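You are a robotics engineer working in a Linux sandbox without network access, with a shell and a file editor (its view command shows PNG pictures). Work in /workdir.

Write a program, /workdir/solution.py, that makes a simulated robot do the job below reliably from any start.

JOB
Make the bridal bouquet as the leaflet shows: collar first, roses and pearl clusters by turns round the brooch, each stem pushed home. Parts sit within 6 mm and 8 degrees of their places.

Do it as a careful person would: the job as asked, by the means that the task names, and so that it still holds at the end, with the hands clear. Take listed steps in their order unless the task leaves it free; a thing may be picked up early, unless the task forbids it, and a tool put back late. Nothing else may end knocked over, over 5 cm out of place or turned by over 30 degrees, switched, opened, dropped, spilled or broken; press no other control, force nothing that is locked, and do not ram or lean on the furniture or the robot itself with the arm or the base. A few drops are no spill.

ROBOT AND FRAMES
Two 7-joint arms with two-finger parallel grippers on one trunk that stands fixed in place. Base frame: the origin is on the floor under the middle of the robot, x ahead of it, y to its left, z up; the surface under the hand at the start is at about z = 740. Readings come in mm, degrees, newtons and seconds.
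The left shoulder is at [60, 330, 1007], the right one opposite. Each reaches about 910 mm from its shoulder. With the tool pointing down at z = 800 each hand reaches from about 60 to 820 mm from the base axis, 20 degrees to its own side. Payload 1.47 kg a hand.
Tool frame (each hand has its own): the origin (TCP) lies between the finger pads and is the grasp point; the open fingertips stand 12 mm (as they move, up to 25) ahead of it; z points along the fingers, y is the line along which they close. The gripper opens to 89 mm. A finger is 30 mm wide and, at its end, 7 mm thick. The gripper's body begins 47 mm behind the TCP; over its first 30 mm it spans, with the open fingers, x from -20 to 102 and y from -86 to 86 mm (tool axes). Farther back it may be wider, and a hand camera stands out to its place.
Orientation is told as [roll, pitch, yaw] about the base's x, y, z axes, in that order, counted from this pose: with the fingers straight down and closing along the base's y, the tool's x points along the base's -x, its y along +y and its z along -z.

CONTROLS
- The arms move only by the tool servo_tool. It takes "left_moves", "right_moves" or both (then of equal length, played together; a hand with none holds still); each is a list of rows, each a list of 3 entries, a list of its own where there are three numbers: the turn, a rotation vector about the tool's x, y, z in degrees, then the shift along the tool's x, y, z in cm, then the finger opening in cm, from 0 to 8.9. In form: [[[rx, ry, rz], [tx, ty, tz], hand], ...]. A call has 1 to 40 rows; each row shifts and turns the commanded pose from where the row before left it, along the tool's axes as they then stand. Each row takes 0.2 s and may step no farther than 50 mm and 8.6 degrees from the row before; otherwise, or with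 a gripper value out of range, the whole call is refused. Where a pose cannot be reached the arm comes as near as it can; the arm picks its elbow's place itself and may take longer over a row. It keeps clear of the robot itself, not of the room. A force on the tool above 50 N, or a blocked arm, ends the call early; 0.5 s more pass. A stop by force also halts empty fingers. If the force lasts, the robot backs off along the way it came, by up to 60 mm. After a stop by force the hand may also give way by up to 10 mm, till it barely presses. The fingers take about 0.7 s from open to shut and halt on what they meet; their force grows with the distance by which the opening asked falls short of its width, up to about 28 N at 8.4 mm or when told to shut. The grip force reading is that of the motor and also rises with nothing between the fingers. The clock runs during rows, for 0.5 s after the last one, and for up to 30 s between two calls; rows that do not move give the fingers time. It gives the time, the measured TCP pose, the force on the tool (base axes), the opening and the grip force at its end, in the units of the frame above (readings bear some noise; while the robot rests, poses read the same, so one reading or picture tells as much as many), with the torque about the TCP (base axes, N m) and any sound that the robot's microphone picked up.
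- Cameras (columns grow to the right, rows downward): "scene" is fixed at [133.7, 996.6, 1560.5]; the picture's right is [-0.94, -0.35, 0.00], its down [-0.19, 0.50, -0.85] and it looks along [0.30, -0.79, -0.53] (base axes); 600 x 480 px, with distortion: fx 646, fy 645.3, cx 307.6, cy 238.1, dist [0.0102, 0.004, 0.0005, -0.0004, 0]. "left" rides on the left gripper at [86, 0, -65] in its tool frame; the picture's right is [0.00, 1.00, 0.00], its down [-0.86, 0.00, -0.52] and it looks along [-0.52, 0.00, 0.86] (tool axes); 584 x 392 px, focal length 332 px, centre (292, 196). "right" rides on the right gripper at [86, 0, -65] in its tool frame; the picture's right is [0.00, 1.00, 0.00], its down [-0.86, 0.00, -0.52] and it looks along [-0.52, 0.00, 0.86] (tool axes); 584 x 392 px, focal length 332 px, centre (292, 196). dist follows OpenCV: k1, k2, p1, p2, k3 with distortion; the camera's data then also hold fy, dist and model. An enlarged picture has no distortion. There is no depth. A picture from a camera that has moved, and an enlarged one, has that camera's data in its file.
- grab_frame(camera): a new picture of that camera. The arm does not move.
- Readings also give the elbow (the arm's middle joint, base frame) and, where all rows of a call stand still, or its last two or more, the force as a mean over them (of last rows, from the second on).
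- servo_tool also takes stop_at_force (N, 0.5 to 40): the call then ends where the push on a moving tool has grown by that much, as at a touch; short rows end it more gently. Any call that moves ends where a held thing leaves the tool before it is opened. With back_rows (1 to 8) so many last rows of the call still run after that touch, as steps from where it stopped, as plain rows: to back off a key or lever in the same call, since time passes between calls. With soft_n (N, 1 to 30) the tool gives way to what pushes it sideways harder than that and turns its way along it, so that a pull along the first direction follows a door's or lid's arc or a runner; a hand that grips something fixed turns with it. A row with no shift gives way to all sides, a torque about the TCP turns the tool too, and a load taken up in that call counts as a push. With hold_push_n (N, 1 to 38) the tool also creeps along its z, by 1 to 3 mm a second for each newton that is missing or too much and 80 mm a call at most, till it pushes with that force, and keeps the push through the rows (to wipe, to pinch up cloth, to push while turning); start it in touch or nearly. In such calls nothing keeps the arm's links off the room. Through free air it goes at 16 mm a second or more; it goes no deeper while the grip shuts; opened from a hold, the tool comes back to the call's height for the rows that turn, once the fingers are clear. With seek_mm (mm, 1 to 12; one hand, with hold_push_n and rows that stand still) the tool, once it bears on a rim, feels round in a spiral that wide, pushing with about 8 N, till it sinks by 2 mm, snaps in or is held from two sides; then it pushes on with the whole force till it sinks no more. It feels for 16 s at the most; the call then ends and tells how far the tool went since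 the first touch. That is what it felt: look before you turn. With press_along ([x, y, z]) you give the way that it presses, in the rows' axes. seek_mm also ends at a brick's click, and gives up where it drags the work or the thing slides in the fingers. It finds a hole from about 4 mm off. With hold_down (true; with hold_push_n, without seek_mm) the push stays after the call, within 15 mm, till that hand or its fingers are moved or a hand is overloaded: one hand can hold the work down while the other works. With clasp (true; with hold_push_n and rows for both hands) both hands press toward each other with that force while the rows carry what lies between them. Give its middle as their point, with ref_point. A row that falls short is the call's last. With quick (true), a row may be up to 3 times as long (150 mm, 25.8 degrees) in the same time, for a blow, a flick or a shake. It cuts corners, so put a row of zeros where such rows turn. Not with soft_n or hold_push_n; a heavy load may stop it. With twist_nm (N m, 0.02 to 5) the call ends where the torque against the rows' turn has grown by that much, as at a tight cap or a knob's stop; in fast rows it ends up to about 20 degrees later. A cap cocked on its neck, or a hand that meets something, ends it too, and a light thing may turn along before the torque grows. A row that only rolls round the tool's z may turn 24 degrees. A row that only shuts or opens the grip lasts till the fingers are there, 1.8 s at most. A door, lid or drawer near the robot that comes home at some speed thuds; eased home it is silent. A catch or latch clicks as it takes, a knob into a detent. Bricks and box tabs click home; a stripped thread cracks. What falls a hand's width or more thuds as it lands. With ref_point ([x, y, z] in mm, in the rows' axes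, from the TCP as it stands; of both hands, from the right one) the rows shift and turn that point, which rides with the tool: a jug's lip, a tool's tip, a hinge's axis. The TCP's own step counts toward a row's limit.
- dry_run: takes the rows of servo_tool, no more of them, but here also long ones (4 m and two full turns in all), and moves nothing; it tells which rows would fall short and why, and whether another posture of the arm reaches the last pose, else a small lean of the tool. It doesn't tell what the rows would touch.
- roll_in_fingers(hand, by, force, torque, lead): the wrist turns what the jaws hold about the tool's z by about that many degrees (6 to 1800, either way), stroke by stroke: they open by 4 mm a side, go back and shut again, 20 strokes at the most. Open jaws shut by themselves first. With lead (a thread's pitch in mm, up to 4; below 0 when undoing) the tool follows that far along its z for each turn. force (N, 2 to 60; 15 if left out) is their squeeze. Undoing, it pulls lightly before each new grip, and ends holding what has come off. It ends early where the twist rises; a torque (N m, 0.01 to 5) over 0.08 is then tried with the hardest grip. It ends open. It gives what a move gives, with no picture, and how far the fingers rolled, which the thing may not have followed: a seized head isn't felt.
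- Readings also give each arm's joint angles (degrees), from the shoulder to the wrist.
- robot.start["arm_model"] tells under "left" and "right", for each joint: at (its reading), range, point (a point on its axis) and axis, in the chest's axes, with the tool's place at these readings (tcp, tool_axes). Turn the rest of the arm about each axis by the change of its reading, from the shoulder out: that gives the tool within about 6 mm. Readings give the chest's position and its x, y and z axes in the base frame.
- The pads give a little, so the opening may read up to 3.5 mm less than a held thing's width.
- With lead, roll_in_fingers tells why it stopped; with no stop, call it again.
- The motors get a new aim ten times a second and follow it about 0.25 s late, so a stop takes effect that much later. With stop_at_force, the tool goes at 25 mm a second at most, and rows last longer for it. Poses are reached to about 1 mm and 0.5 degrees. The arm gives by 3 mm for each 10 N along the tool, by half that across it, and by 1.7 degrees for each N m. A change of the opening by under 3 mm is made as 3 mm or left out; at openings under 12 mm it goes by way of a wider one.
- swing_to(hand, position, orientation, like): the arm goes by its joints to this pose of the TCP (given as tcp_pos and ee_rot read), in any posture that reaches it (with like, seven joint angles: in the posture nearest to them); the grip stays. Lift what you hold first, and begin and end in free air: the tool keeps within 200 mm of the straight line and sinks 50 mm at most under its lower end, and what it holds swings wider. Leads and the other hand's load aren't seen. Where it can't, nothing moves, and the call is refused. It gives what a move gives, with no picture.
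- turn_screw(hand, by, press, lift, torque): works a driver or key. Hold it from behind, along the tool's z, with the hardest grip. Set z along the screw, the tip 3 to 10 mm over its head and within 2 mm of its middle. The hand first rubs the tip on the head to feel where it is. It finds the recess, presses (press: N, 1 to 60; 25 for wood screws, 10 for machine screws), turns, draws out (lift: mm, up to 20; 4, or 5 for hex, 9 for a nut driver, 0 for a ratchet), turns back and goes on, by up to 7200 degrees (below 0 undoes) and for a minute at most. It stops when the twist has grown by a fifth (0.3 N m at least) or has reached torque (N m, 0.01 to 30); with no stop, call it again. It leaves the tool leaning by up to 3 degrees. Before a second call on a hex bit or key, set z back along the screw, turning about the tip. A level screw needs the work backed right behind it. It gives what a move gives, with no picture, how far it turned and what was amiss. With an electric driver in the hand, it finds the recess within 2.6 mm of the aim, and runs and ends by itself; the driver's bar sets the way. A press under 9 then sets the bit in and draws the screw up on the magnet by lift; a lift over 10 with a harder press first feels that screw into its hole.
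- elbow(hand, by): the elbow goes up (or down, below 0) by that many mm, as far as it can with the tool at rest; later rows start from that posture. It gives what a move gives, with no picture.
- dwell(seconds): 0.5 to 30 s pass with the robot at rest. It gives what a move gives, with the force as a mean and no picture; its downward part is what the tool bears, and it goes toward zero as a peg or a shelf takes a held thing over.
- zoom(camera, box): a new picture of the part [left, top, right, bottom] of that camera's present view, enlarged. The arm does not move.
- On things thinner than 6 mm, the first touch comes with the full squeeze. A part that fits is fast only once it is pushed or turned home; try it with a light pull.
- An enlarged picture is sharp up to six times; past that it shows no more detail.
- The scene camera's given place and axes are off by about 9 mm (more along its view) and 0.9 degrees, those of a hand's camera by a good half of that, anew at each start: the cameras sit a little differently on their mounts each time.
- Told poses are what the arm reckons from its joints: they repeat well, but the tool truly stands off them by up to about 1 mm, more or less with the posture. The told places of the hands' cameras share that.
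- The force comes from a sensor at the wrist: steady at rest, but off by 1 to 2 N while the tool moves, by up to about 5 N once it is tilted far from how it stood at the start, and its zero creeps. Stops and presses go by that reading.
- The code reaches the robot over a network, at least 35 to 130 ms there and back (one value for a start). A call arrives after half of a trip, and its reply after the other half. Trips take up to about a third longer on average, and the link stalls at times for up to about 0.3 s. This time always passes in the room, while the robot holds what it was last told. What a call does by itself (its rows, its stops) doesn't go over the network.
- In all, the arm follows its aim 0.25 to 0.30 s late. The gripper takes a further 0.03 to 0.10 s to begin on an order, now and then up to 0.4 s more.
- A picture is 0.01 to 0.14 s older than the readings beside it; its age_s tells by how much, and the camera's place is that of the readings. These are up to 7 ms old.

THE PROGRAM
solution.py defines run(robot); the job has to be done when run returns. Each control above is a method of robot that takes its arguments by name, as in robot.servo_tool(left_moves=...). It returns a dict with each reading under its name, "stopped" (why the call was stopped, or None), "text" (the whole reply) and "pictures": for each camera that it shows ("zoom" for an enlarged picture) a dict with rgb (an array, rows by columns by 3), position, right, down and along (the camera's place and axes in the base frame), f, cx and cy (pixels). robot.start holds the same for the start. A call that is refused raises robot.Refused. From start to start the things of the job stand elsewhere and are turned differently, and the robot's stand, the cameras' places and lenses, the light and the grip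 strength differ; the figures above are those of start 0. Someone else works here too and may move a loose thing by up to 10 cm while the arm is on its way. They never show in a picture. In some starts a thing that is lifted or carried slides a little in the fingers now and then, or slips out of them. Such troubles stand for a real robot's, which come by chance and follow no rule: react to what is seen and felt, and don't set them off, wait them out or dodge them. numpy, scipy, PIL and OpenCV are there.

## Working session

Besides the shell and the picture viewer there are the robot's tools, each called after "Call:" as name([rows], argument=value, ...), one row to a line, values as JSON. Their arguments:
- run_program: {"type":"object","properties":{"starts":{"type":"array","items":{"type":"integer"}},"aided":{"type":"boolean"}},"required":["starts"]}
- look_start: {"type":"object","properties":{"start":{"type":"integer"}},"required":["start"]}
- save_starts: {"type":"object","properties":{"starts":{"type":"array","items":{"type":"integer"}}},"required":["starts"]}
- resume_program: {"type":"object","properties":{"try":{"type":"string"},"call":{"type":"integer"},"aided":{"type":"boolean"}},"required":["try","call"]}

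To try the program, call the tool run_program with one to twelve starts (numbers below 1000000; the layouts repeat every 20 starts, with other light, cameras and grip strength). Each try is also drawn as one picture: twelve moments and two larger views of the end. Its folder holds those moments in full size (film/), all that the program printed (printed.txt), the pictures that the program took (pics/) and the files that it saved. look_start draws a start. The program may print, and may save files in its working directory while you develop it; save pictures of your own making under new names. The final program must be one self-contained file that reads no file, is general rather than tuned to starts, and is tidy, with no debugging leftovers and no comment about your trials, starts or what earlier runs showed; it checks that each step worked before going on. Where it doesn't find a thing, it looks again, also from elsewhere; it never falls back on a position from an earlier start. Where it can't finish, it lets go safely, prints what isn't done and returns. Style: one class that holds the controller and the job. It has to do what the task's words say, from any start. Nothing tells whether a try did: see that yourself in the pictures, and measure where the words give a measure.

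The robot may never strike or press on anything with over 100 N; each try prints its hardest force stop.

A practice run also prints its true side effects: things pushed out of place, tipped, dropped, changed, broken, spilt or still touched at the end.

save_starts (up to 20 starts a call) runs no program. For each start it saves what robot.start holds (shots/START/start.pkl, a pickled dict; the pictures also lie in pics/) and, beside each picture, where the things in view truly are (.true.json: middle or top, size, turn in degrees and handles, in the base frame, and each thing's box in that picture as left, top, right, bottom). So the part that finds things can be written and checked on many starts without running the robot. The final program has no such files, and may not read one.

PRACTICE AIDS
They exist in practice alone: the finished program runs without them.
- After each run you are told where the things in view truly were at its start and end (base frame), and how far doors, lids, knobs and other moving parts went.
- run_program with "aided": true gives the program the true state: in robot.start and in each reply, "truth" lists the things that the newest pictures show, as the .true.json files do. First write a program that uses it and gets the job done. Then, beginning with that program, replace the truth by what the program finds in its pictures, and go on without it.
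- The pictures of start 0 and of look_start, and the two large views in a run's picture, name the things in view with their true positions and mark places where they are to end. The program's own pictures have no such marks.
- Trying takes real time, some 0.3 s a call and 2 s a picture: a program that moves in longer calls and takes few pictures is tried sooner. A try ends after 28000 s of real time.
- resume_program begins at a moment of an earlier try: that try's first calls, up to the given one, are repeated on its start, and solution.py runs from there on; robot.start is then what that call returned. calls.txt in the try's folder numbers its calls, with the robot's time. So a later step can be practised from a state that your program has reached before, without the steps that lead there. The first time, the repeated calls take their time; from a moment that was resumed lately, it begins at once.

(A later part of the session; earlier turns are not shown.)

```bash
cd /workdir && wc -l src/* && cat build.sh && cat src/a_head.py src/b_geom.py
```

```text
   52 src/a_head.py
  170 src/b_geom.py
   73 src/c_vision.py
   92 src/d_collar.py
   69 src/e_holder.py
  187 src/f_stems.py
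  236 src/g_ctl.py
  416 src/h_job.py
 1295 total
#!/bin/bash
cd /workdir
if [ "$1" = final ]; then cat src/[a-h]_*.py | grep -v '#D$' | cat -s > /tmp/s.py; else cat src/[a-h]_*.py > solution.py; fi
python3 -m pyflakes solution.py 2>/dev/null || python3 -m py_compile solution.py
"""Makes the bridal bouquet in the leaflet's order: collar, three roses, three pearl clusters, brooch.

The right hand does the work and finds things with its own camera. The left hand stands aside;
its camera gives a second view of each held stem. Lengths are in mm, angles in degrees.
"""
from itertools import product
from types import SimpleNamespace as Record

import cv2
import numpy as np
from scipy.ndimage import map_coordinates
from scipy.optimize import least_squares, minimize
from scipy.spatial.transform import Rotation

UP = np.array([0.0, 0.0, 1.0])
TOOL_DOWN = np.diag([-1.0, 1.0, -1.0])
WIDE_OPEN = 89.0
# Along this way of the tool frame the camera sees past whatever the hand holds.
SIGHT_PAST_LOAD = np.array([-0.19, 0.5, 1.0])
TABLE_Z = 740.0
WORK_MIDDLE = np.array([480.0, -150.0, TABLE_Z])
INSPECTION_PLACE = np.array([470.0, -20.0, 960.0])

# The holder is located by the point where its sockets' axes meet.
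HOLDER_HEIGHT = 83.3
HOLDER_FOOT_RADIUS = 55.0
LEDGE_RADIUS, LEDGE_RISE = 31.25, 5.0
SOCKET_TILT, SOCKET_MOUTH, SOCKET_DEPTH = 36.0, 35.0, 20.0
DROOP = 3.0
MOUTH_RADII = (6.33, 4.93)
MIDDLE_SOCKET = 6
LEAST_SOCKETS_SCORE = 0.25

# The collar is located by the middle of its ring of red beads.
BEAD_COUNT, BEAD_RING, BEAD_SIZE = 28, 50.0, 3.6
BEAD_RISE = 13.8
SEATED_COLLAR = (LEDGE_RISE + BEAD_RISE) * UP
COLLAR_RADIUS, HUB_WIDTH = 68.0, 60.0

STAND_HEIGHT = 26.0
STAND_HOLE_DEPTH = 20.0
STEM_WIDTH = 4.7
LEAST_STEM_SCORE = 0.2
# For each kind of stem: from its tip to the middle of its head, the head's radius, and how far
# the stem may point towards one finger when the head is gripped.
KINDS = {
    "rose": Record(length=73.0, radius=19.0, skew=12),
    "pearl cluster": Record(length=72.0, radius=17.0, skew=36),
    "brooch": Record(length=97.0, radius=18.0, skew=0),
}
ORDER = ["rose"] * 3 + ["pearl cluster"] * 3 + ["brooch"]
MOST_SETBACKS = 8


# ---------------------------------------------------------------- geometry

def unit(v):
    v = np.asarray(v, float)
    return v / np.linalg.norm(v, axis=-1, keepdims=True)


def norm(v):
    return np.linalg.norm(v, axis=-1)


def ramp(values, low, high):
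    return np.clip((values - low) / (high - low), 0, 1)


def angle_between(a, b):
    return np.degrees(np.arccos(np.clip(np.sum(unit(a) * unit(b), axis=-1), -1, 1)))


def direction(heading, tilt):
    """Unit vector that leans from straight up by tilt, towards heading."""
    heading, tilt = np.broadcast_arrays(np.radians(heading), np.radians(tilt))
    return np.stack([np.cos(heading) * np.sin(tilt), np.sin(heading) * np.sin(tilt), np.cos(tilt)], -1)


def turn(rotation_vector):
    return Rotation.from_rotvec(rotation_vector, degrees=True).as_matrix()


def orientation(roll, pitch, yaw):
    return Rotation.from_euler("xyz", [roll, pitch, yaw], degrees=True).as_matrix() @ TOOL_DOWN


def frame_along(axis):
    """A rotation whose z is the given axis."""
    side = unit(np.cross(axis, [1.0, 0, 0] if abs(axis[0]) < 0.9 else [0, 1.0, 0]))
    return np.column_stack([np.cross(side, axis), side, axis])


def orientations_aiming(tool_vector, world_vector, step=15):
    """The tool orientations that put a vector of the tool along a vector of the room."""
    spins = turn(np.arange(0, 360, step)[:, None] * UP)
    return frame_along(unit(world_vector)) @ spins @ frame_along(unit(tool_vector)).T


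def circle(centre, axis, radius, count, phase=0.0):
    return centre + radius * direction(phase + np.arange(count) * 360 / count, 90) @ frame_along(axis).T


def grid(centre, reach, step):
    """Rows of points that cover a level square round a point."""
    steps = np.arange(-round(reach / step), round(reach / step) + 1) * step
    return centre + np.stack(np.meshgrid(steps, steps, [0.0]), -1).reshape(-1, 3)


def segment_distance(points, a, b):
    span = b - a
    share = np.clip((points - a) @ span / max(span @ span, 1e-9), 0, 1)
    return norm(points - a - share[..., None] * span)


def cylinder_distance(points, centre, axis, radius, half_height):
    along = (points - centre) @ axis
    out = norm(points - centre - along[..., None] * axis) - radius
    over = np.abs(along) - half_height
    return np.hypot(np.maximum(out, 0), np.maximum(over, 0)) + np.minimum(np.maximum(out, over), 0)


def box_distance(points, centre, axes, half_size):
    out = np.abs((points - centre) @ axes) - half_size
    return norm(np.maximum(out, 0)) + np.minimum(out.max(-1), 0)


def fingertip_reach(opening):
    """How far the fingertips stand ahead of the TCP; they swing forward as they close."""
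    return np.interp(opening, [0, 20, 37, 60, 75, 89], [24.5, 25, 24.2, 21, 17, 12])


def hand_balls(opening):
    """The hand as balls (x, y, z, radius) in the tool frame."""
    tip, pad = fingertip_reach(opening), opening / 2
    finger = [(x, pad + 3.5, tip - back, 3.5) for x in (-11.5, -4, 4, 11.5) for back in (3.5, 9)]
    finger += [(x, pad + 7, tip - back, 7.5) for x in (-8, 8) for back in (18, 27, 36)]
    finger += [(0, pad + 4, tip - 46, 14), (0, 38 + 0.35 * opening, tip - 60, 11),
               (0, 45 + 0.37 * opening, tip - 75, 12)]
    half = finger + [(0, y, z, r) for y in (11, 33) for z, r in ((-67, 23), (-92, 26))] + [(0, 16, -125, 36)]
    middle = [(0, 0, -170, 45), (0, 0, -220, 50), (-46, 0, -100, 24), (86, 0, -70, 21), (58, 0, -95, 11)]
    return np.vstack([half, np.array(half) * [1, -1, 1, 1], middle])


def load_balls(held):
    """What the hand holds, as balls in the tool frame."""
    if held.kind == "collar":
        rims = [circle(held.centre - drop * held.axis, held.axis, radius, 16) for radius, drop in ((60, 0), (24, 6))]
        return np.column_stack([np.vstack(rims), np.full(32, 8.0)])
    shaft = [np.append(held.tip + along * held.axis, 3.0) for along in np.arange(3, KINDS[held.kind].length, 9)]
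    return np.array(shaft + [np.append(held.head, KINDS[held.kind].radius)])


def make_stem(kind, tip, axis, sunk=0.0):
    """A stem's axis runs from its tip to its head; sunk is how deep it stands in a hole."""
    return Record(kind=kind, tip=tip, axis=axis, head=tip + KINDS[kind].length * axis, sunk=sunk)


def possible_grips(kind):
    """Ways to hold a stem by its head, as stems in the tool frame, and how little each is liked.

    The stem may be pitched towards the camera's side or away from it, and skewed towards a finger.
    """
    size, grips, cost = KINDS[kind], [], []
    for pitch, skew, ahead in product(range(-108, 109, 12), range(-size.skew, size.skew + 1, 12), (11.0, 16.0)):
        if abs(pitch) < 50 or abs(skew) < 20:
            axis = -turn([0, pitch, 0]) @ turn([-skew, 0, 0]) @ UP
            grips.append(make_stem(kind, ahead * UP - size.length * axis, axis))
            cost.append((pitch / 90) ** 2 + 0.6 * (pitch < -15) + (skew / 60) ** 2 + (ahead - 11) / 10)
    return grips, np.array(cost)


# ---------------------------------------------------------------- the arms' joints

def read_arm(start, hand):
    model = start["arm_model"][hand]
    chest, origin = np.array(start["chest axes"]).T, np.array(start["chest position"])
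    return Record(at=np.array(model["at"]), points=np.array(model["point"]) @ chest.T + origin,
                  axes=unit(np.array(model["axis"]) @ chest.T), tcp=chest @ model["tcp"] + origin,
                  tool=Rotation.from_matrix(chest @ np.array(model["tool_axes"]).T).as_matrix())


def forward(arm, joints):
    """For rows of joint angles: the TCP, the tool's axes, and each joint's point and axis."""
    count = len(joints)
    rotation, shift = np.tile(np.eye(3), (count, 1, 1)), np.zeros((count, 3))
    points, axes = np.empty((count, 7, 3)), np.empty((count, 7, 3))
    change = np.radians(joints - arm.at)[..., None, None]
    for j in range(7):
        points[:, j], axes[:, j] = rotation @ arm.points[j] + shift, rotation @ arm.axes[j]
        cross = np.cross(np.eye(3), arm.axes[j])
        rotation = rotation @ (np.eye(3) + np.sin(change[:, j]) * cross + (1 - np.cos(change[:, j])) * (cross @ cross))
        shift = points[:, j] - rotation @ arm.points[j]
    return rotation @ arm.tcp + shift, rotation @ arm.tool, points, axes


def inverse(arm, positions, orientations):
    """Joint angles with the elbow up for rows of poses, and by how much each pose is missed."""
    free, scale = [0, 1, 3, 4, 5], 300.0
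    wrist = positions - 250 * orientations[:, :, 2] - arm.points[0]
    joints = np.tile([0.0, 0, 0, 100, 0, 80, 0], (len(positions), 1))
    joints[:, 0] = np.degrees(np.arctan2(wrist[:, 1], wrist[:, 0])) * arm.axes[0][2]
    for _ in range(14):
        tcp, tool, points, axes = forward(arm, joints)
        miss = np.hstack([(positions - tcp) / scale, orientations[:, :, 2] - tool[:, :, 2]])
        slopes = np.concatenate([np.cross(axes, tcp[:, None] - points) / scale,
                                 np.cross(axes, tool[:, None, :, 2])], 2)[:, free]
        step = np.linalg.solve(slopes @ slopes.transpose(0, 2, 1) + 1e-3 * np.eye(5), slopes @ miss[..., None])[..., 0]
        joints[:, free] += np.degrees(step / np.maximum(1, np.abs(step).max(1, keepdims=True) / 0.4))
    now, wanted = tool[:, :, 0], orientations[:, :, 0]
    joints[:, 6] = np.degrees(np.arctan2(np.sum(np.cross(now, wanted) * axes[:, 6], 1), np.sum(now * wanted, 1)))
    return joints, norm(miss) * scale


def posture_cost(joints, miss):
    """Zero for an easy posture, one near a limit of a joint, infinite where it is out of reach."""
    easy_low = np.array([-90, -35, -1, 60, -70, 35, -135])
    easy_high = np.array([110, 50, 1, 140, 70, 125, 135])
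    hard_low = np.array([-130, -70, -2, 35, -115, 8, -171])
    hard_high = np.array([150, 85, 2, 163, 115, 160, 171])
    strain = np.maximum((easy_low - joints) / (easy_low - hard_low), (joints - easy_high) / (hard_high - easy_high))
    return np.where((miss < 1.5) & (strain.max(1) < 1), np.sum(np.maximum(strain, 0) ** 2, 1), np.inf)
```

```bash
cd /workdir && cat src/c_vision.py src/d_collar.py src/e_holder.py
```

```text
# ---------------------------------------------------------------- pictures

def read_view(shot):
    return Record(rgb=shot["rgb"], position=np.array(shot["position"], float), focal=shot["f"],
                  axes=np.column_stack([shot["right"], shot["down"], shot["along"]]),
                  centre=np.array([shot["cx"], shot["cy"]]) - 0.5)


def corrected(view, fix):
    """The view with its camera shifted and turned by fix, along the camera's own axes."""
    return Record(**{**vars(view), "position": view.position + view.axes @ fix[:3], "axes": view.axes @ turn(fix[3:])})


def in_tool_frame(view, position, axes):
    return Record(**{**vars(view), "position": (view.position - position) @ axes, "axes": axes.T @ view.axes})


def project(view, points):
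    local = (points - view.position) @ view.axes
    return view.centre + view.focal * local[..., :2] / np.maximum(local[..., 2:], 1.0)


def rays(view, pixels):
    flat = (np.asarray(pixels, float) - view.centre) / view.focal
    return unit(np.concatenate([flat, np.ones_like(flat[..., :1])], -1) @ view.axes.T)


def on_plane(view, pixels, point, normal=UP):
    ray = rays(view, pixels)
    return view.position + ray * ((point - view.position) @ normal / (ray @ normal))[..., None]


def pixels_per_mm(view, point):
    return view.focal / max((point - view.position) @ view.axes[:, 2], 30.0)


def sample(image, pixels, outside=0.0):
    return map_coordinates(image, [pixels[..., 1], pixels[..., 0]], order=1, cval=outside)


def blur(image, sigma):
    return cv2.GaussianBlur(image, (0, 0), max(sigma, 0.5))


def disc(diameter):
    size = 2 * int(diameter / 2) + 1
    return cv2.getStructuringElement(cv2.MORPH_ELLIPSE, (size, size))


def colour_gains(rgb):
    """The gains that take a camera's colour cast away, from a picture that shows much of the grey table."""
    colours = np.log(blur(rgb.astype(np.float32), 3)[::4, ::4].reshape(-1, 3) + 1)
    colours = colours[(colours[:, 1] > np.log(60)) & (colours.max(1) < np.log(240))]
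    casts = colours[:, 1:2] - colours
    for _ in range(3):
        casts = casts[np.argsort(norm(casts - np.median(casts, 0)))[:len(casts) * 2 // 3]]
    return np.exp(np.median(casts, 0))


def tints(view, sigma=0.8):
    """Red, green and blue on a log scale: their differences do not depend on the light's strength."""
    return np.log(blur(view.rgb.astype(np.float32), sigma) * view.gains.astype(np.float32) + 16).transpose(2, 0, 1)


def peaks(places, scores, apart, count):
    """The best few places that lie apart from each other."""
    found = []
    for _ in range(count):
        found.append(places[scores.argmax()])
        scores = np.where(norm(places - found[-1]) < apart, -np.inf, scores)
    return found


# ---------------------------------------------------------------- the collar
# Its pose is a row: x, y, z, tilt about x, tilt about y, and the bearing of a bead.

def collar_axis(collar):
    return turn([collar[3], collar[4], 0.0])[:, 2]


def red_beads(view, near):
    """The pixels of the small red spots in a picture; near tells how far away they are."""
    size = BEAD_SIZE * pixels_per_mm(view, near)
    red, green, _ = tints(view, 0.18 * size)
    spots = cv2.morphologyEx(red - green, cv2.MORPH_TOPHAT, disc(2 * size + 2))
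    _, labels, stats, _ = cv2.connectedComponentsWithStats((spots > 0.09).astype(np.uint8))
    rows, columns = np.nonzero(labels)
    spot, strength = labels[rows, columns], np.minimum(spots[rows, columns], 0.25) - 0.085
    total, across, down = (np.bincount(spot, strength * factor, len(stats)) for factor in (1, columns, rows))
    extent, area = stats[:, 2:4].max(1), stats[:, 4]
    good = (total > 0.02 * size ** 2) & (extent < 2 * size + 2) & (area > 0.45 * extent ** 2)
    return np.column_stack([across[good], down[good]]) / total[good, None]


def bead_bearings(collar, view, pixels):
    """Each spot's distance from the collar's axis and its bearing, in the plane of the beads."""
    axes = turn([collar[3], collar[4], 0.0])
    x, y, _ = ((on_plane(view, pixels, collar[:3], axes[:, 2]) - collar[:3]) @ axes).T
    return np.hypot(x, y), np.degrees(np.arctan2(y, x))


def bead_misses(collar, view, pixels):
    """How far each spot lies from the nearest bead: outwards, and along the ring."""
    radius, bearing = bead_bearings(collar, view, pixels)
    pitch = 360 / BEAD_COUNT
    return np.column_stack([radius - BEAD_RING,
                            BEAD_RING * np.radians((bearing - collar[5] + pitch / 2) % pitch - pitch / 2)])


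def with_bead_bearing(collar, sightings):
    bearings = np.concatenate([bead_bearings(collar, view, pixels)[1] for view, pixels in sightings])
    return np.append(collar[:5], np.angle(np.exp(1j * BEAD_COUNT * np.radians(bearings)).sum(), deg=True) / BEAD_COUNT)


def cream_rings(view, near, reach):
    """The likeliest places of the collar in a picture taken from afar."""
    red, green, blue = tints(view, 3 * pixels_per_mm(view, near))
    cream = np.minimum(red - blue, 0.25) + 0.1 * red
    centres = grid(near, reach, 6.0)
    hole, frill, outside = (sample(cream, project(view, centres[:, None] + circle(0, UP, radius, 20)), np.nan)
                            for radius in (8, 48, 88))
    frill, hole, outside = np.sort(frill)[:, 7], hole.mean(1), np.sort(outside)[:, 11]
    return peaks(centres, np.nan_to_num(frill - np.maximum(hole, outside)), 60, 3)


def find_collar(view, near, reach, tilt=10.0, enough=14):
    """The collar within reach of a place and the pixels of its beads, or None. It may lean by about tilt."""
    pixels = red_beads(view, near)
    spots = on_plane(view, pixels, near)
    centres = grid(near, reach, 3.0)
    votes = sum((np.exp(-0.5 * ((norm(centres - spot) - BEAD_RING) / 3) ** 2) for spot in spots), np.zeros(len(centres)))
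    best = None
    for centre in peaks(centres, votes, 25, 2):
        ring = pixels[np.abs(norm(spots - centre) - BEAD_RING) < 11]
        if len(ring) < enough:
            continue
        expected = np.array([*centre, 0, 0, 0])
        doubt = np.array([50, 50, 2 * tilt, 2 * tilt, 2 * tilt, 1e3])
        for lean in ((0, 0), (1, 1), (1, -1), (-1, 1), (-1, -1)):
            collar = expected + tilt * np.array([0, 0, 0, *lean, 0])
            for parts in (1, 2):
                collar = least_squares(
                    lambda c: np.append(bead_misses(c, view, ring)[:, :parts], 0.5 * (c - expected) / doubt),
                    with_bead_bearing(collar, [(view, ring)]), loss="cauchy", f_scale=2.0 / parts ** 2, max_nfev=25).x
            misses = norm(bead_misses(collar, view, ring))
            score = np.sum(np.exp(-misses ** 2))
            if np.sum(misses < 1.2) >= enough and (best is None or score > best.score):
                best = Record(pose=collar, pixels=ring[misses < 1.2], score=score)
    return best


def calibrate(sightings, collar):
    """From views of the collar from all sides: the error of the camera's mount, the collar, the misfit."""
    doubt = np.array([6, 6, 8, 0.6, 0.6, 0.6])

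    def misses(unknown, parts):
        seen = [bead_misses(unknown[6:], corrected(view, unknown[:6]), pixels)[:, :parts] for view, pixels in sightings]
        return np.append(np.vstack(seen), 1.5 * unknown[:6] / doubt)

    unknown = least_squares(misses, np.append(np.zeros(6), collar), args=(1,)).x
    unknown[6:] = with_bead_bearing(unknown[6:], [(corrected(view, unknown[:6]), pixels) for view, pixels in sightings])
    fit = least_squares(misses, unknown, args=(2,), loss="soft_l1")
    return fit.x[:6], fit.x[6:], np.std(fit.fun)


# ---------------------------------------------------------------- the holder
# Sockets 0 to 5 go round it; socket 6 is the one in the middle.

def socket_axes(yaw, tilt=SOCKET_TILT):
    return np.vstack([direction(yaw + 60 * np.arange(6), tilt), UP])


def outline(circles, count):
    """Points on circles that are given as (centre, axis, radius), and the way along each circle there."""
    points = np.array([circle(centre, axis, radius, count) for centre, axis, radius in circles])
    return points.reshape(-1, 3), unit(np.roll(points, 1, 1) - np.roll(points, -1, 1)).reshape(-1, 3)


def body_outline():
    return outline([((3 - HOLDER_HEIGHT) * UP, UP, HOLDER_FOOT_RADIUS)] * 2 + [(LEDGE_RISE * UP, UP, LEDGE_RADIUS)], 36)


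def mouths_outline(yaw):
    return outline([(SOCKET_MOUTH * axis, axis, radius) for axis in socket_axes(yaw) for radius in MOUTH_RADII], 18)


def edge_meter(view, near, width):
    """A function that tells how well an outline, set at each of some centres, lies on edges of the picture."""
    sigma = max(width * pixels_per_mm(view, near), 0.8)
    light = blur(np.log(view.rgb.mean(2).astype(np.float32) + 20), sigma)
    slopes = [cv2.Sobel(light, -1, *order) * sigma / 2 for order in ((1, 0), (0, 1))]

    def meter(shape, centres):
        points = centres[..., None, :] + shape[0]
        pixels = project(view, points)
        along = unit(project(view, points + 0.1 * shape[1]) - pixels + 1e-9)
        right, down = (sample(slope, pixels) for slope in slopes)
        across = np.abs(right * along[..., 1] - down * along[..., 0])
        beside = np.abs(right * along[..., 0] + down * along[..., 1])
        return np.mean((across - beside) / np.sqrt(across + beside + 0.05), -1)
    return meter


def holder_bodies(view, near, reach):
    """The likeliest places of the bare holder in a picture taken from afar."""
    centres, meter, shape = grid(near, reach, 3.0), edge_meter(view, near, 1.5), body_outline()
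    return peaks(centres, np.concatenate([meter(shape, part) for part in np.array_split(centres, 20)]), 40, 3)


def find_sockets(view, near, reach, yaws):
    """The holder within reach of a place, fitted to the mouths of its sockets, with the score of the fit."""
    centres, meter = grid(near, reach, 1.0), edge_meter(view, near, 0.5)
    scores = np.array([meter(mouths_outline(yaw), centres) for yaw in yaws])
    turned, moved = np.unravel_index(scores.argmax(), scores.shape)
    meter = edge_meter(view, near, 0.25)
    line = unit(near + 30 * UP - view.position)

    def misfit(guess):
        x, y, yaw, farther = guess
        return 1e-4 * farther ** 2 - meter(mouths_outline(yaw), np.array([x, y, near[2]]) + farther * line)

    start = np.array([*centres[moved][:2], yaws[turned], 0.0])
    fit = minimize(misfit, start, method="Nelder-Mead",
                   options={"initial_simplex": start + np.eye(5, 4, -1) * [0.5, 0.5, 1.5, 3], "xatol": 0.05})
    return Record(centre=np.append(fit.x[:2], near[2]), yaw=fit.x[2], score=-fit.fun)


def seated_stem(holder, socket, kind, droop=0.0):
    """A stem that is home in a socket. Once let go, it droops outwards a little."""
    axis = socket_axes(holder.yaw)[socket]
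    return make_stem(kind, holder.centre + (SOCKET_MOUTH - SOCKET_DEPTH) * axis,
                     socket_axes(holder.yaw, SOCKET_TILT + droop)[socket], SOCKET_DEPTH)
```

```bash
cd /workdir && cat src/f_stems.py src/g_ctl.py
```

```text
# ---------------------------------------------------------------- the stems and their stand

def find_stand(views, near, reach):
    """The wooden stand as a box, or None; near is level with its top."""
    places = grid(near, reach, 2.0)
    wooden, possible = 0, 0
    for view in views:
        red, green, blue = tints(view, 1.5)
        wood = (red - blue > 0.22) & (green - blue > 0.6 * (red - green)) & (red > np.median(red) - 0.1)
        glare = view.rgb[..., 0] > 240
        wooden = wooden + sample(wood.astype(np.float32), project(view, places))
        possible = possible + sample((wood | glare).astype(np.float32), project(view, places))
    mask = ((wooden > 0.5) & (possible > len(views) / 2)).astype(np.uint8).reshape(int(np.sqrt(len(places))), -1)
    mask = cv2.morphologyEx(mask, cv2.MORPH_OPEN, disc(3))
    labels = (cv2.connectedComponents(cv2.dilate(mask, disc(7)))[1] * mask).ravel()
    areas = np.bincount(labels, mask.ravel()) * 2.0 ** 2
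    if areas.max() < 110 ** 2:
        return None
    middle, size, angle = cv2.minAreaRect(places[labels == areas.argmax(), :2].astype(np.float32))
    return Record(centre=np.array([*middle, TABLE_Z + STAND_HEIGHT / 2]), axes=turn(angle * UP),
                  half_size=np.array([size[0] + 2, size[1] + 2, STAND_HEIGHT]) / 2)


def with_signs(view, near):
    """The view with maps, from 0 to 1, of where it shows a green shaft and where each kind of head."""
    scale = pixels_per_mm(view, near)
    red, green, blue = tints(view, 0.6 * scale)
    thin = disc(2.5 * STEM_WIDTH * scale)
    darker = cv2.morphologyEx(red, cv2.MORPH_BLACKHAT, thin)
    greener = cv2.morphologyEx(green - red, cv2.MORPH_TOPHAT, thin)
    greenness = np.minimum(green - red, green - blue)
    line = np.maximum(ramp(darker, 0.3, 0.9), ramp(greener, 0.04, 0.16) * ramp(darker, 0.0, 0.2))
    shaft = np.maximum(line * ramp(greenness, -0.15, -0.04), ramp(greenness, 0.06, 0.2))
    rosy = ramp(np.minimum(red - green - np.maximum(green - blue, 0), 2 * (red - blue)), 0.04, 0.16)
    relief = np.abs(blur(green, 0.6 * scale) - blur(green, 2 * scale))
    pale = ramp(blue - red, -0.42, -0.27) * (1 - rosy) * ramp(green - np.median(green), -0.9, -0.5)
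    gem = np.maximum(ramp(blue - green, 0.05, 0.12), view.rgb[..., 2] > 235)
    heads = {"rose": rosy, "pearl cluster": ramp(relief, 0.01, 0.05) * pale * (1 - ramp(blue - green, 0.05, 0.12)),
             "brooch": np.maximum(ramp(relief, 0.005, 0.02), gem) * (1 - rosy)}
    patch = disc(30 * scale).astype(np.float32)
    return Record(**vars(view), scale=scale, greenness=greenness, shaft=blur(shaft, 0.7 * scale),
                  heads={kind: cv2.filter2D(sign.astype(np.float32), -1, patch / patch.sum()) for kind, sign in heads.items()})


def stem_scores(views, kind, tips, axes, sunk=0.0):
    """How well rows of stems, each sunk in a hole by so much, fit the pictures: from 0 to 1."""
    size = KINDS[kind]
    along = np.append(np.arange(sunk + 3, size.length - size.radius, 3.0), [sunk - 5, sunk - 8])
    points, middles = tips[:, None] + along[:, None] * axes[:, None], tips + size.length * axes
    shaft, seen, beyond, head = 0.3, 0.5, 0.0, 0.0
    for view in views:
        pixels, middle = project(view, points), project(view, middles)
        visible = ramp(norm(pixels[:, :-2] - middle[:, None]) / view.scale - size.radius, 0, 5)
        values = sample(view.shaft, pixels)
        shaft, seen = shaft + (values[:, :-2] * visible).sum(1), seen + visible.sum(1)
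        beyond = beyond + values[:, -2:].mean(1) / len(views)
        head = head + sample(view.heads[kind], middle) / len(views)
    return head * (0.1 + 0.9 * shaft / seen) * (1 - 0.5 * beyond)


def stem_score(views, stem):
    return stem_scores(views, stem.kind, stem.tip[None], stem.axis[None], stem.sunk)[0]


def standing_guesses(views, stand):
    tips = grid(stand.centre + (STAND_HEIGHT / 2 - STAND_HOLE_DEPTH) * UP, norm(stand.half_size), 1.5)
    tips = tips[box_distance(tips, stand.centre, stand.axes, stand.half_size - [8, 8, 0]) < 0]
    return [make_stem(kind, tip, UP, STAND_HOLE_DEPTH) for kind in KINDS
            for tip in peaks(tips, stem_scores(views, kind, tips, UP[None], STAND_HOLE_DEPTH), 25, 6)]


def green_lines(view):
    """The two end pixels of each long, plainly green patch."""
    _, labels, stats, _ = cv2.connectedComponentsWithStats((view.greenness > 0.12).astype(np.uint8))
    for label in np.nonzero(stats[:, 4] > 40 * view.scale ** 2)[0][1:]:
        pixels = np.argwhere(labels == label)[:, ::-1]
        middle = pixels.mean(0)
        way = np.linalg.svd(pixels - middle, full_matrices=False)[2][0]
        along = (pixels - middle) @ way
        if 20 * view.scale < np.ptp(along) < 130 * view.scale:
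            yield middle + np.outer([along.min(), along.max()], way)


def lying_guesses(views):
    """For each green line and each kind of stem: the best way for it to lie, at whatever height."""
    heights, rises = (values.ravel() for values in np.meshgrid(TABLE_Z + np.arange(1.0, 150, 3), np.arange(-45.0, 45, 3)))
    for view in views:
        for ends in green_lines(view):
            for first, second in (rays(view, ends), rays(view, ends[::-1])):
                tips = view.position + np.outer((heights - view.position[2]) / first[2], first)
                axes = unit(view.position + np.outer((heights + rises - view.position[2]) / second[2], second) - tips)
                for kind, size in KINDS.items():
                    above = tips[:, 2] + size.length * axes[:, 2] > TABLE_Z + size.radius - 7
                    best = np.argmax(stem_scores(views, kind, tips, axes) * above)
                    yield make_stem(kind, tips[best], axes[best])


def refined(views, stem):
    """The stem, moved a little so that it fits the pictures best."""
    side = frame_along(stem.axis)[:, :2]

    def moved(change):
        return make_stem(stem.kind, stem.tip + change[:3], unit(stem.axis + side @ change[3:] / 50))

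    return moved(minimize(lambda change: -stem_score(views, moved(change)), np.zeros(5), method="Nelder-Mead",
                          options={"initial_simplex": 1.5 * np.eye(6, 5, -1), "xatol": 0.2}).x)


def find_stems(views, near, stand, known):
    """The stems that some pictures of one place show, besides those that are known to be there."""
    views = [with_signs(view, near) for view in views]
    guesses = list(lying_guesses(views)) + (standing_guesses(views, stand) if stand else [])
    found, latest = [], known
    while True:
        for stem in latest:
            guesses = [guess for guess in guesses if norm(guess.head - stem.head) > 26]
            for view in views:
                ends = project(view, np.array([stem.tip + stem.sunk * stem.axis, stem.head])).round().astype(int)
                cv2.line(view.shaft, *map(tuple, ends.tolist()), 0.0, int(2 * STEM_WIDTH * view.scale))
        scores = [stem_score(views, guess) for guess in guesses]
        if max(scores, default=0) < LEAST_STEM_SCORE:
            return found
        best = guesses[np.argmax(scores)]
        latest = [best if best.sunk else refined(views, best)]
        latest[0].score=max(scores) #D
        found += latest


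def sight_shaft(view, stem):
    """Where a close picture shows the shaft that is expected at stem: rays to its tip and to a point higher up."""
    size = KINDS[stem.kind]
    side = unit(np.cross(stem.axis, view.position - stem.tip))
    along, across = np.arange(-25, size.length - size.radius, 0.5), np.arange(-30, 30.1, 0.25)
    red, green, blue = tints(view, 0.25 * pixels_per_mm(view, stem.tip))
    strip = sample(ramp(np.minimum(green - red, green - blue), 0.05, 0.17),
                   project(view, stem.tip + along[:, None, None] * stem.axis + across[:, None] * side))
    ridge = 2 * cv2.blur(strip, (17, 1)) - 2 * cv2.blur(strip, (35, 1))
    ends = grid(np.zeros(3), 25, 1.0)[:, :2]
    lines = np.linspace(ends[:, 0], ends[:, 1], len(along), axis=1)
    columns = np.round((lines - across[0]) / 0.25).astype(int)
    line = lines[np.maximum(ridge[np.arange(len(along)), columns], 0).sum(1).argmax()]
    for _ in range(3):
        weights = strip * (np.abs(across - line[:, None]) < 3.8)
        widths, middles = weights.sum(1) * 0.25, weights @ across / np.maximum(weights.sum(1), 1e-6)
        full = np.abs(widths - np.median(np.append(widths[widths > 3], STEM_WIDTH))) < 0.6
        if full.sum() < 24:
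            return None
        line = np.polyval(np.polyfit(along[full], middles[full], 1), along)
    middle = int(np.median(np.nonzero(full)[0]))
    gaps = np.nonzero(widths[:middle] < 1.0)[0]
    if len(gaps) == 0:
        return None
    rows = [gaps[-1], np.nonzero(full)[0][-1]]
    points = stem.tip + along[rows, None] * stem.axis + line[rows, None] * side
    return Record(position=view.position, rays=unit(points - view.position))


def sighting_misses(sighting, stem, shift=0.0):
    """By how much a stem misses a sighting: sideways at the tip, sideways higher up, and lengthways."""
    normal = unit(np.cross(*sighting.rays))
    tip = stem.tip - sighting.position - shift
    return np.array([tip @ normal, (tip + 50 * stem.axis) @ normal, 0.5 * tip @ np.cross(normal, sighting.rays[0])])


def fit_held_stem(expected, own, others, shift, shift_doubt):
    """The held stem from sightings in the tool frame, by the hand's own camera and by the other one.

    The other camera may stand off its told place by a shift, which is fitted too. Each of its
    sightings comes with the tool's axes at that time.
    """
    side = frame_along(expected.axis)[:, :2]

    def moved(change):
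        return make_stem(expected.kind, expected.tip + change[:3], unit(expected.axis + side @ change[3:5] / 50))

    def misses(change):
        stem = moved(change)
        parts = [sighting_misses(sighting, stem) / 0.3 for sighting in own]
        parts += [sighting_misses(sighting, stem, change[5:] @ axes) / 0.4 for sighting, axes in others]
        return np.concatenate(parts + [(stem.head - expected.head) / 6, change[3:5] / 20, (change[5:] - shift) / shift_doubt])

    fit = least_squares(misses, np.append(np.zeros(5), shift))
    spread = np.linalg.inv(fit.jac.T @ fit.jac)
    return Record(stem=moved(fit.x), shift=fit.x[5:], misfit=np.abs(fit.fun).max(),
                  doubt=np.sqrt(np.trace(side.T @ spread[:3, :3] @ side)))


# ---------------------------------------------------------------- the robot at work

class Setback(Exception):
    """A step did not work; it can be tried again after a new look."""


class Florist:
    """Drives the robot and does the job."""

    def __init__(self, robot):
        self.robot = robot
        self.reading = robot.start
        self.arms = {hand: read_arm(robot.start, hand) for hand in ("left", "right")}
        self.cameras = {hand: self.read_camera(hand) for hand in ("left", "right")}
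        self.calibrated = False
        self.left_shift = None
        self.aim = self.pose()
        self.opening = WIDE_OPEN
        self.holder = None
        self.collar = None
        self.collar_on = False
        self.stand = None
        self.loose = []
        self.placed = {}
        self.held = None
        self.picked_at = None

    # ------------------------------------------------------------ moving

    def pose(self, hand="right"):
        return np.array(self.reading[hand + "_tcp_pos"], float), orientation(*self.reading[hand + "_ee_rot"])

    def width(self):
        return self.reading["right_gripper_width"]

    def rows_through(self, poses, step, swing):
        position, axes = self.aim
        rows = []
        for target, target_axes in poses:
            shift = target - position
            rotation = Rotation.from_matrix(axes.T @ target_axes).as_rotvec(degrees=True)
            count = int(max(1, np.ceil(norm(shift) / step), np.ceil(norm(rotation) / swing)))
            for _ in range(count):
                rows.append([(rotation / count).tolist(), (axes.T @ shift / count / 10).tolist(), self.opening / 10])
                axes = axes @ turn(rotation / count)
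            position = target
        return rows

    def move(self, poses, step=40.0, rest=0, **guard):
        """Goes through the poses in straight lines. Returns False if a guard ended the move."""
        rows = self.rows_through(poses + poses[-1:] * rest, step, 8.0)
        for first in range(0, len(rows), 40):
            self.reading = self.robot.servo_tool(right_moves=rows[first:first + 40], **guard)
            stopped = self.reading["stopped"]
            if stopped or "out of reach" in self.reading["text"]:
                self.aim = self.pose()
                if guard and stopped and "force" in stopped:
                    return False
                raise Setback(stopped or "a pose was out of reach")
        self.aim = poses[-1]
        return True

    def shift(self, offset, step=20.0, **guard):
        return self.move([(self.aim[0] + offset, self.aim[1])], step, **guard)

    def settle_at(self, position, axes):
        """Goes to a nearby pose and takes out what the readings show to be left over."""
        for _ in range(3):
            reached, reached_axes = self.pose()
            if norm(position - reached) < 0.4 and np.abs(axes - reached_axes).max() < 0.005:
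                break
            self.move([(self.aim[0] + position - reached, axes @ reached_axes.T @ self.aim[1])], 10.0, rest=1)

    def press(self, way, force):
        """Pushes what is held along a way of the room, giving way to the sides."""
        self.move([self.aim], rest=4, hold_push_n=force, soft_n=3.0, press_along=(way @ self.aim[1]).tolist())
        self.aim = self.pose()

    def set_fingers(self, opening):
        self.opening = float(min(opening, WIDE_OPEN))
        self.move([self.aim])

    def raise_elbow(self):
        """The arm lets its elbow drift aside on long moves, while the plans are made with it up."""
        if abs(np.prod(np.sin(np.radians(self.reading["right_joint angles"][1:3])))) > 0.18:
            self.reading = self.robot.elbow(hand="right", by=200.0)

    def park_left_hand(self):
        """Sets the left hand aside, with its camera looking level across the table."""
        self.reading = self.robot.swing_to(hand="left", position=[440.0, 460.0, 1060.0], orientation=[0.0, -55.0, -90.0],
                                           like=[-42.0, 6.0, 0.0, 100.0, 42.0, 116.0, 50.0])

    # ------------------------------------------------------------ keeping clear

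    def room_distance(self, points, ignore=None):
        """How far each point is from the nearest thing that the robot knows of."""
        height = points[..., 2] - TABLE_Z
        distances, back = [height], []
        for stem in self.loose + list(self.placed.values()):
            back.append(stem.head[0] + 20)
            if stem is not ignore:
                distances.append(norm(points - stem.head) - KINDS[stem.kind].radius - 1)
                distances.append(segment_distance(points, stem.tip, stem.head) - 3)
        if self.stand:
            distances.append(box_distance(points, self.stand.centre, self.stand.axes, self.stand.half_size))
            back.append(self.stand.centre[0] + np.abs(self.stand.axes[0]) @ self.stand.half_size)
        if self.collar is not None and self.collar is not ignore:
            distances.append(cylinder_distance(points, self.collar[:3] - 2 * UP, collar_axis(self.collar), COLLAR_RADIUS, 11))
        if self.holder:
            for radius, low, high in ((HOLDER_FOOT_RADIUS, -HOLDER_HEIGHT, -72), (18, -72, 0), (32, -4, 12), (24, 12, SOCKET_MOUTH)):
                distances.append(cylinder_distance(points, self.holder.centre + (low + high) / 2 * UP, UP, radius, (high - low) / 2))
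            # The leaflet leans back somewhere behind the work; all of that space is left alone.
            slope = 0.9 * (max(back + [self.holder.centre[0] + HOLDER_FOOT_RADIUS]) + 15 + 0.5 * height - points[..., 0])
            distances.append(np.max([slope, height - 270, self.holder.centre[1] - 150 - points[..., 1]], 0))
        return np.min(distances, 0)

    def robot_distance(self, points):
        """How far each point is from the left arm and from the right arm's own base."""
        tcp, _, joints, _ = forward(self.arms["left"], np.array([self.reading["left_joint angles"]]))
        chain = [joints[0, 0] - 270 * UP, *joints[0, [0, 2, 3, 4, 6]], tcp[0]]
        shoulder = self.arms["right"].points[0]
        links = list(zip(chain, chain[1:])) + [(shoulder - 270 * UP, shoulder)]
        return np.min([segment_distance(points, a, b) for a, b in links], 0) - 95

    def clearance(self, positions, orientations, opening=None, ignore=None):
        """For rows of poses: the least gap between the hand and anything else.

        Without an opening it is the hand as it is now, with what it holds.
        """
        balls = hand_balls(opening or max(self.width(), self.opening))
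        if self.held and not opening:
            balls = np.vstack([balls, load_balls(self.held)])
        points = positions[:, None] + balls[:, :3] @ orientations.transpose(0, 2, 1)
        large = balls[:, 3] > 20
        return np.minimum((self.room_distance(points, ignore) - balls[:, 3]).min(1),
                          (self.robot_distance(points[:, large]) - balls[large, 3]).min(1))

    def working_cost(self, positions, orientations, openings, ignore, clear_by):
        """For rows of poses at which the fingers work: how strained they are, and how tight, also on the way in."""
        cost = posture_cost(*inverse(self.arms["right"], positions, orientations))
        rows = np.isfinite(cost)
        positions, orientations = positions[rows], orientations[rows]
        gaps = [self.clearance(positions, orientations, opening, ignore) for opening in openings]
        gaps += [self.clearance(positions + share * clear_by[rows], orientations, max(openings), ignore) for share in (0.4, 1)]
        gap = np.min(gaps, 0)
        cost[rows] += np.where(gap > 0.5, 2.5 * np.exp(-gap / 4), np.inf)
        return cost

    def route_to(self, position, axes):
        """A way to the pose over the top of things, turning as the joints would; None if there is none."""
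        start, start_axes = self.aim
        ends, ends_axes = np.array([start, position]), np.array([start_axes, axes])
        joints, _ = inverse(self.arms["right"], ends, ends_axes)
        joints[0, 6] += 360 * np.round((self.reading["right_joint angles"][6] - joints[0, 6]) / 360)
        count = int(max(np.abs(joints[1] - joints[0]).max() / 6.5, norm(position - start) / 35)) + 1
        shares = np.arange(count + 1)[:, None] / count
        turning = forward(self.arms["right"], joints[0] + shares * (joints[1] - joints[0]))[1]
        turning[0], turning[-1] = start_axes, axes
        wanted = min(20.0, self.clearance(ends, ends_axes).min() - 3)
        for level in ends[:, 2].min() + np.array([0, 30, 60, 100, 150, 200, 260]):
            raised = np.column_stack([ends[:, :2], np.maximum(ends[:, 2], level)])
            across = raised[0] + shares * (raised[1] - raised[0])
            uprights = np.linspace(ends, raised, 6).reshape(-1, 3)
            if (self.clearance(across, turning).min() > max(wanted, 15.0)
                    and self.clearance(uprights, np.tile(ends_axes, (6, 1, 1))).min() > wanted):
                way = list(zip(across, turning))
                way = way[:1] + way if level > start[2] else way[1:]
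                return way + [way[-1], (position, axes)] if level > position[2] else way
        return None

    def in_reach(self, poses):
        thinned = poses[::-int(np.ceil(len(poses) / 38))][::-1]
        return "fall short" not in self.robot.dry_run(right_moves=self.rows_through(thinned, 1e4, 1e4))["text"]

    def visit(self, positions, orientations, cost=0.0, onward=None):
        """Goes to the best of the poses offered and tells which it was.

        onward holds, for each of them, a position that has to be in reach from there as well.
        """
        self.raise_elbow()
        joints, miss = inverse(self.arms["right"], positions, orientations)
        now = np.array(self.reading["right_joint angles"])
        gap = self.clearance(positions, orientations)
        cost = (cost + posture_cost(joints, miss) + np.abs(joints - now)[:, 4:].sum(1) / 400
                + np.where(gap > 1, np.maximum(25 - gap, 0) / 50, np.inf))
        for index in np.argsort(cost)[:20]:
            way = np.isfinite(cost[index]) and self.route_to(positions[index], orientations[index])
            if way and self.in_reach(way + ([] if onward is None else [(onward[index], orientations[index])])):
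                self.move(way, rest=1)
                return index
        raise Setback("no way leads to the pose that is needed")

    # ------------------------------------------------------------ looking

    def read_camera(self, hand):
        """A hand's camera in its tool frame, with the correction of its mount that is found later."""
        shot = self.reading["pictures"][hand]
        return Record(**vars(in_tool_frame(read_view(shot), *self.pose(hand))), gains=colour_gains(shot["rgb"]), fix=np.zeros(6))

    def picture(self, hand="right", target=None, field=None):
        """A picture from a hand's camera, enlarged to be field mm high at the target if that is given."""
        camera, (position, axes) = self.cameras[hand], self.pose(hand)
        if field is None:
            shot = self.robot.grab_frame(camera=hand)["pictures"][hand]
        else:
            whole, target = corrected(camera, camera.fix), (target - position) @ axes
            size = np.array(camera.rgb.shape[1::-1])
            half = size / 2 * np.clip(field * pixels_per_mm(whole, target) / size[1], 1 / 6, 0.98)
            middle = np.clip(project(whole, target), half, size - half)
            box = np.round([*(middle - half), *(middle + half)]).astype(int).tolist()
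            shot = self.robot.zoom(camera=hand, box=box)["pictures"]["zoom"]
        view = Record(**{**vars(read_view(shot)), "position": position + axes @ camera.position, "gains": camera.gains})
        return corrected(view, camera.fix)

    def look_at(self, target, heading, tilt, distance, field=None):
        """A picture of the target, looking towards about that heading (None for any) and so far from straight down."""
        camera = self.cameras["right"]
        sight = SIGHT_PAST_LOAD if self.held else camera.axes[:, 2]
        asides = (0, -20, 20, -45, 45) if heading is not None else range(0, 360, 30) if tilt else (0,)
        positions, orientations, cost = [], [], []
        for aside, (steeper, farther) in product(asides, ((0, 0), (10, 0), (-10, 0), (0, 60), (25, 80), (-25, 30))):
            bearing = (heading or 0) + aside
            line = -direction(bearing + 180, tilt - steeper)
            options = orientations_aiming(sight, line)
            options = options[options[:, 2, 2] < -0.5]
            positions.append(target - (distance + farther) * line - options @ camera.position)
            orientations.append(options)
            if heading is None:
                askew = 2 + 2 * options[:, 2, 2]
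            else:
                askew = abs(aside) / 40 + 1 + unit(options[:, :, 0] * [1, 1, 0]) @ direction(bearing, 90)
            cost.append(askew + abs(steeper) / 15 + farther / 100)
        self.visit(np.vstack(positions), np.vstack(orientations), np.concatenate(cost))
        return self.picture("right", target, field)
```

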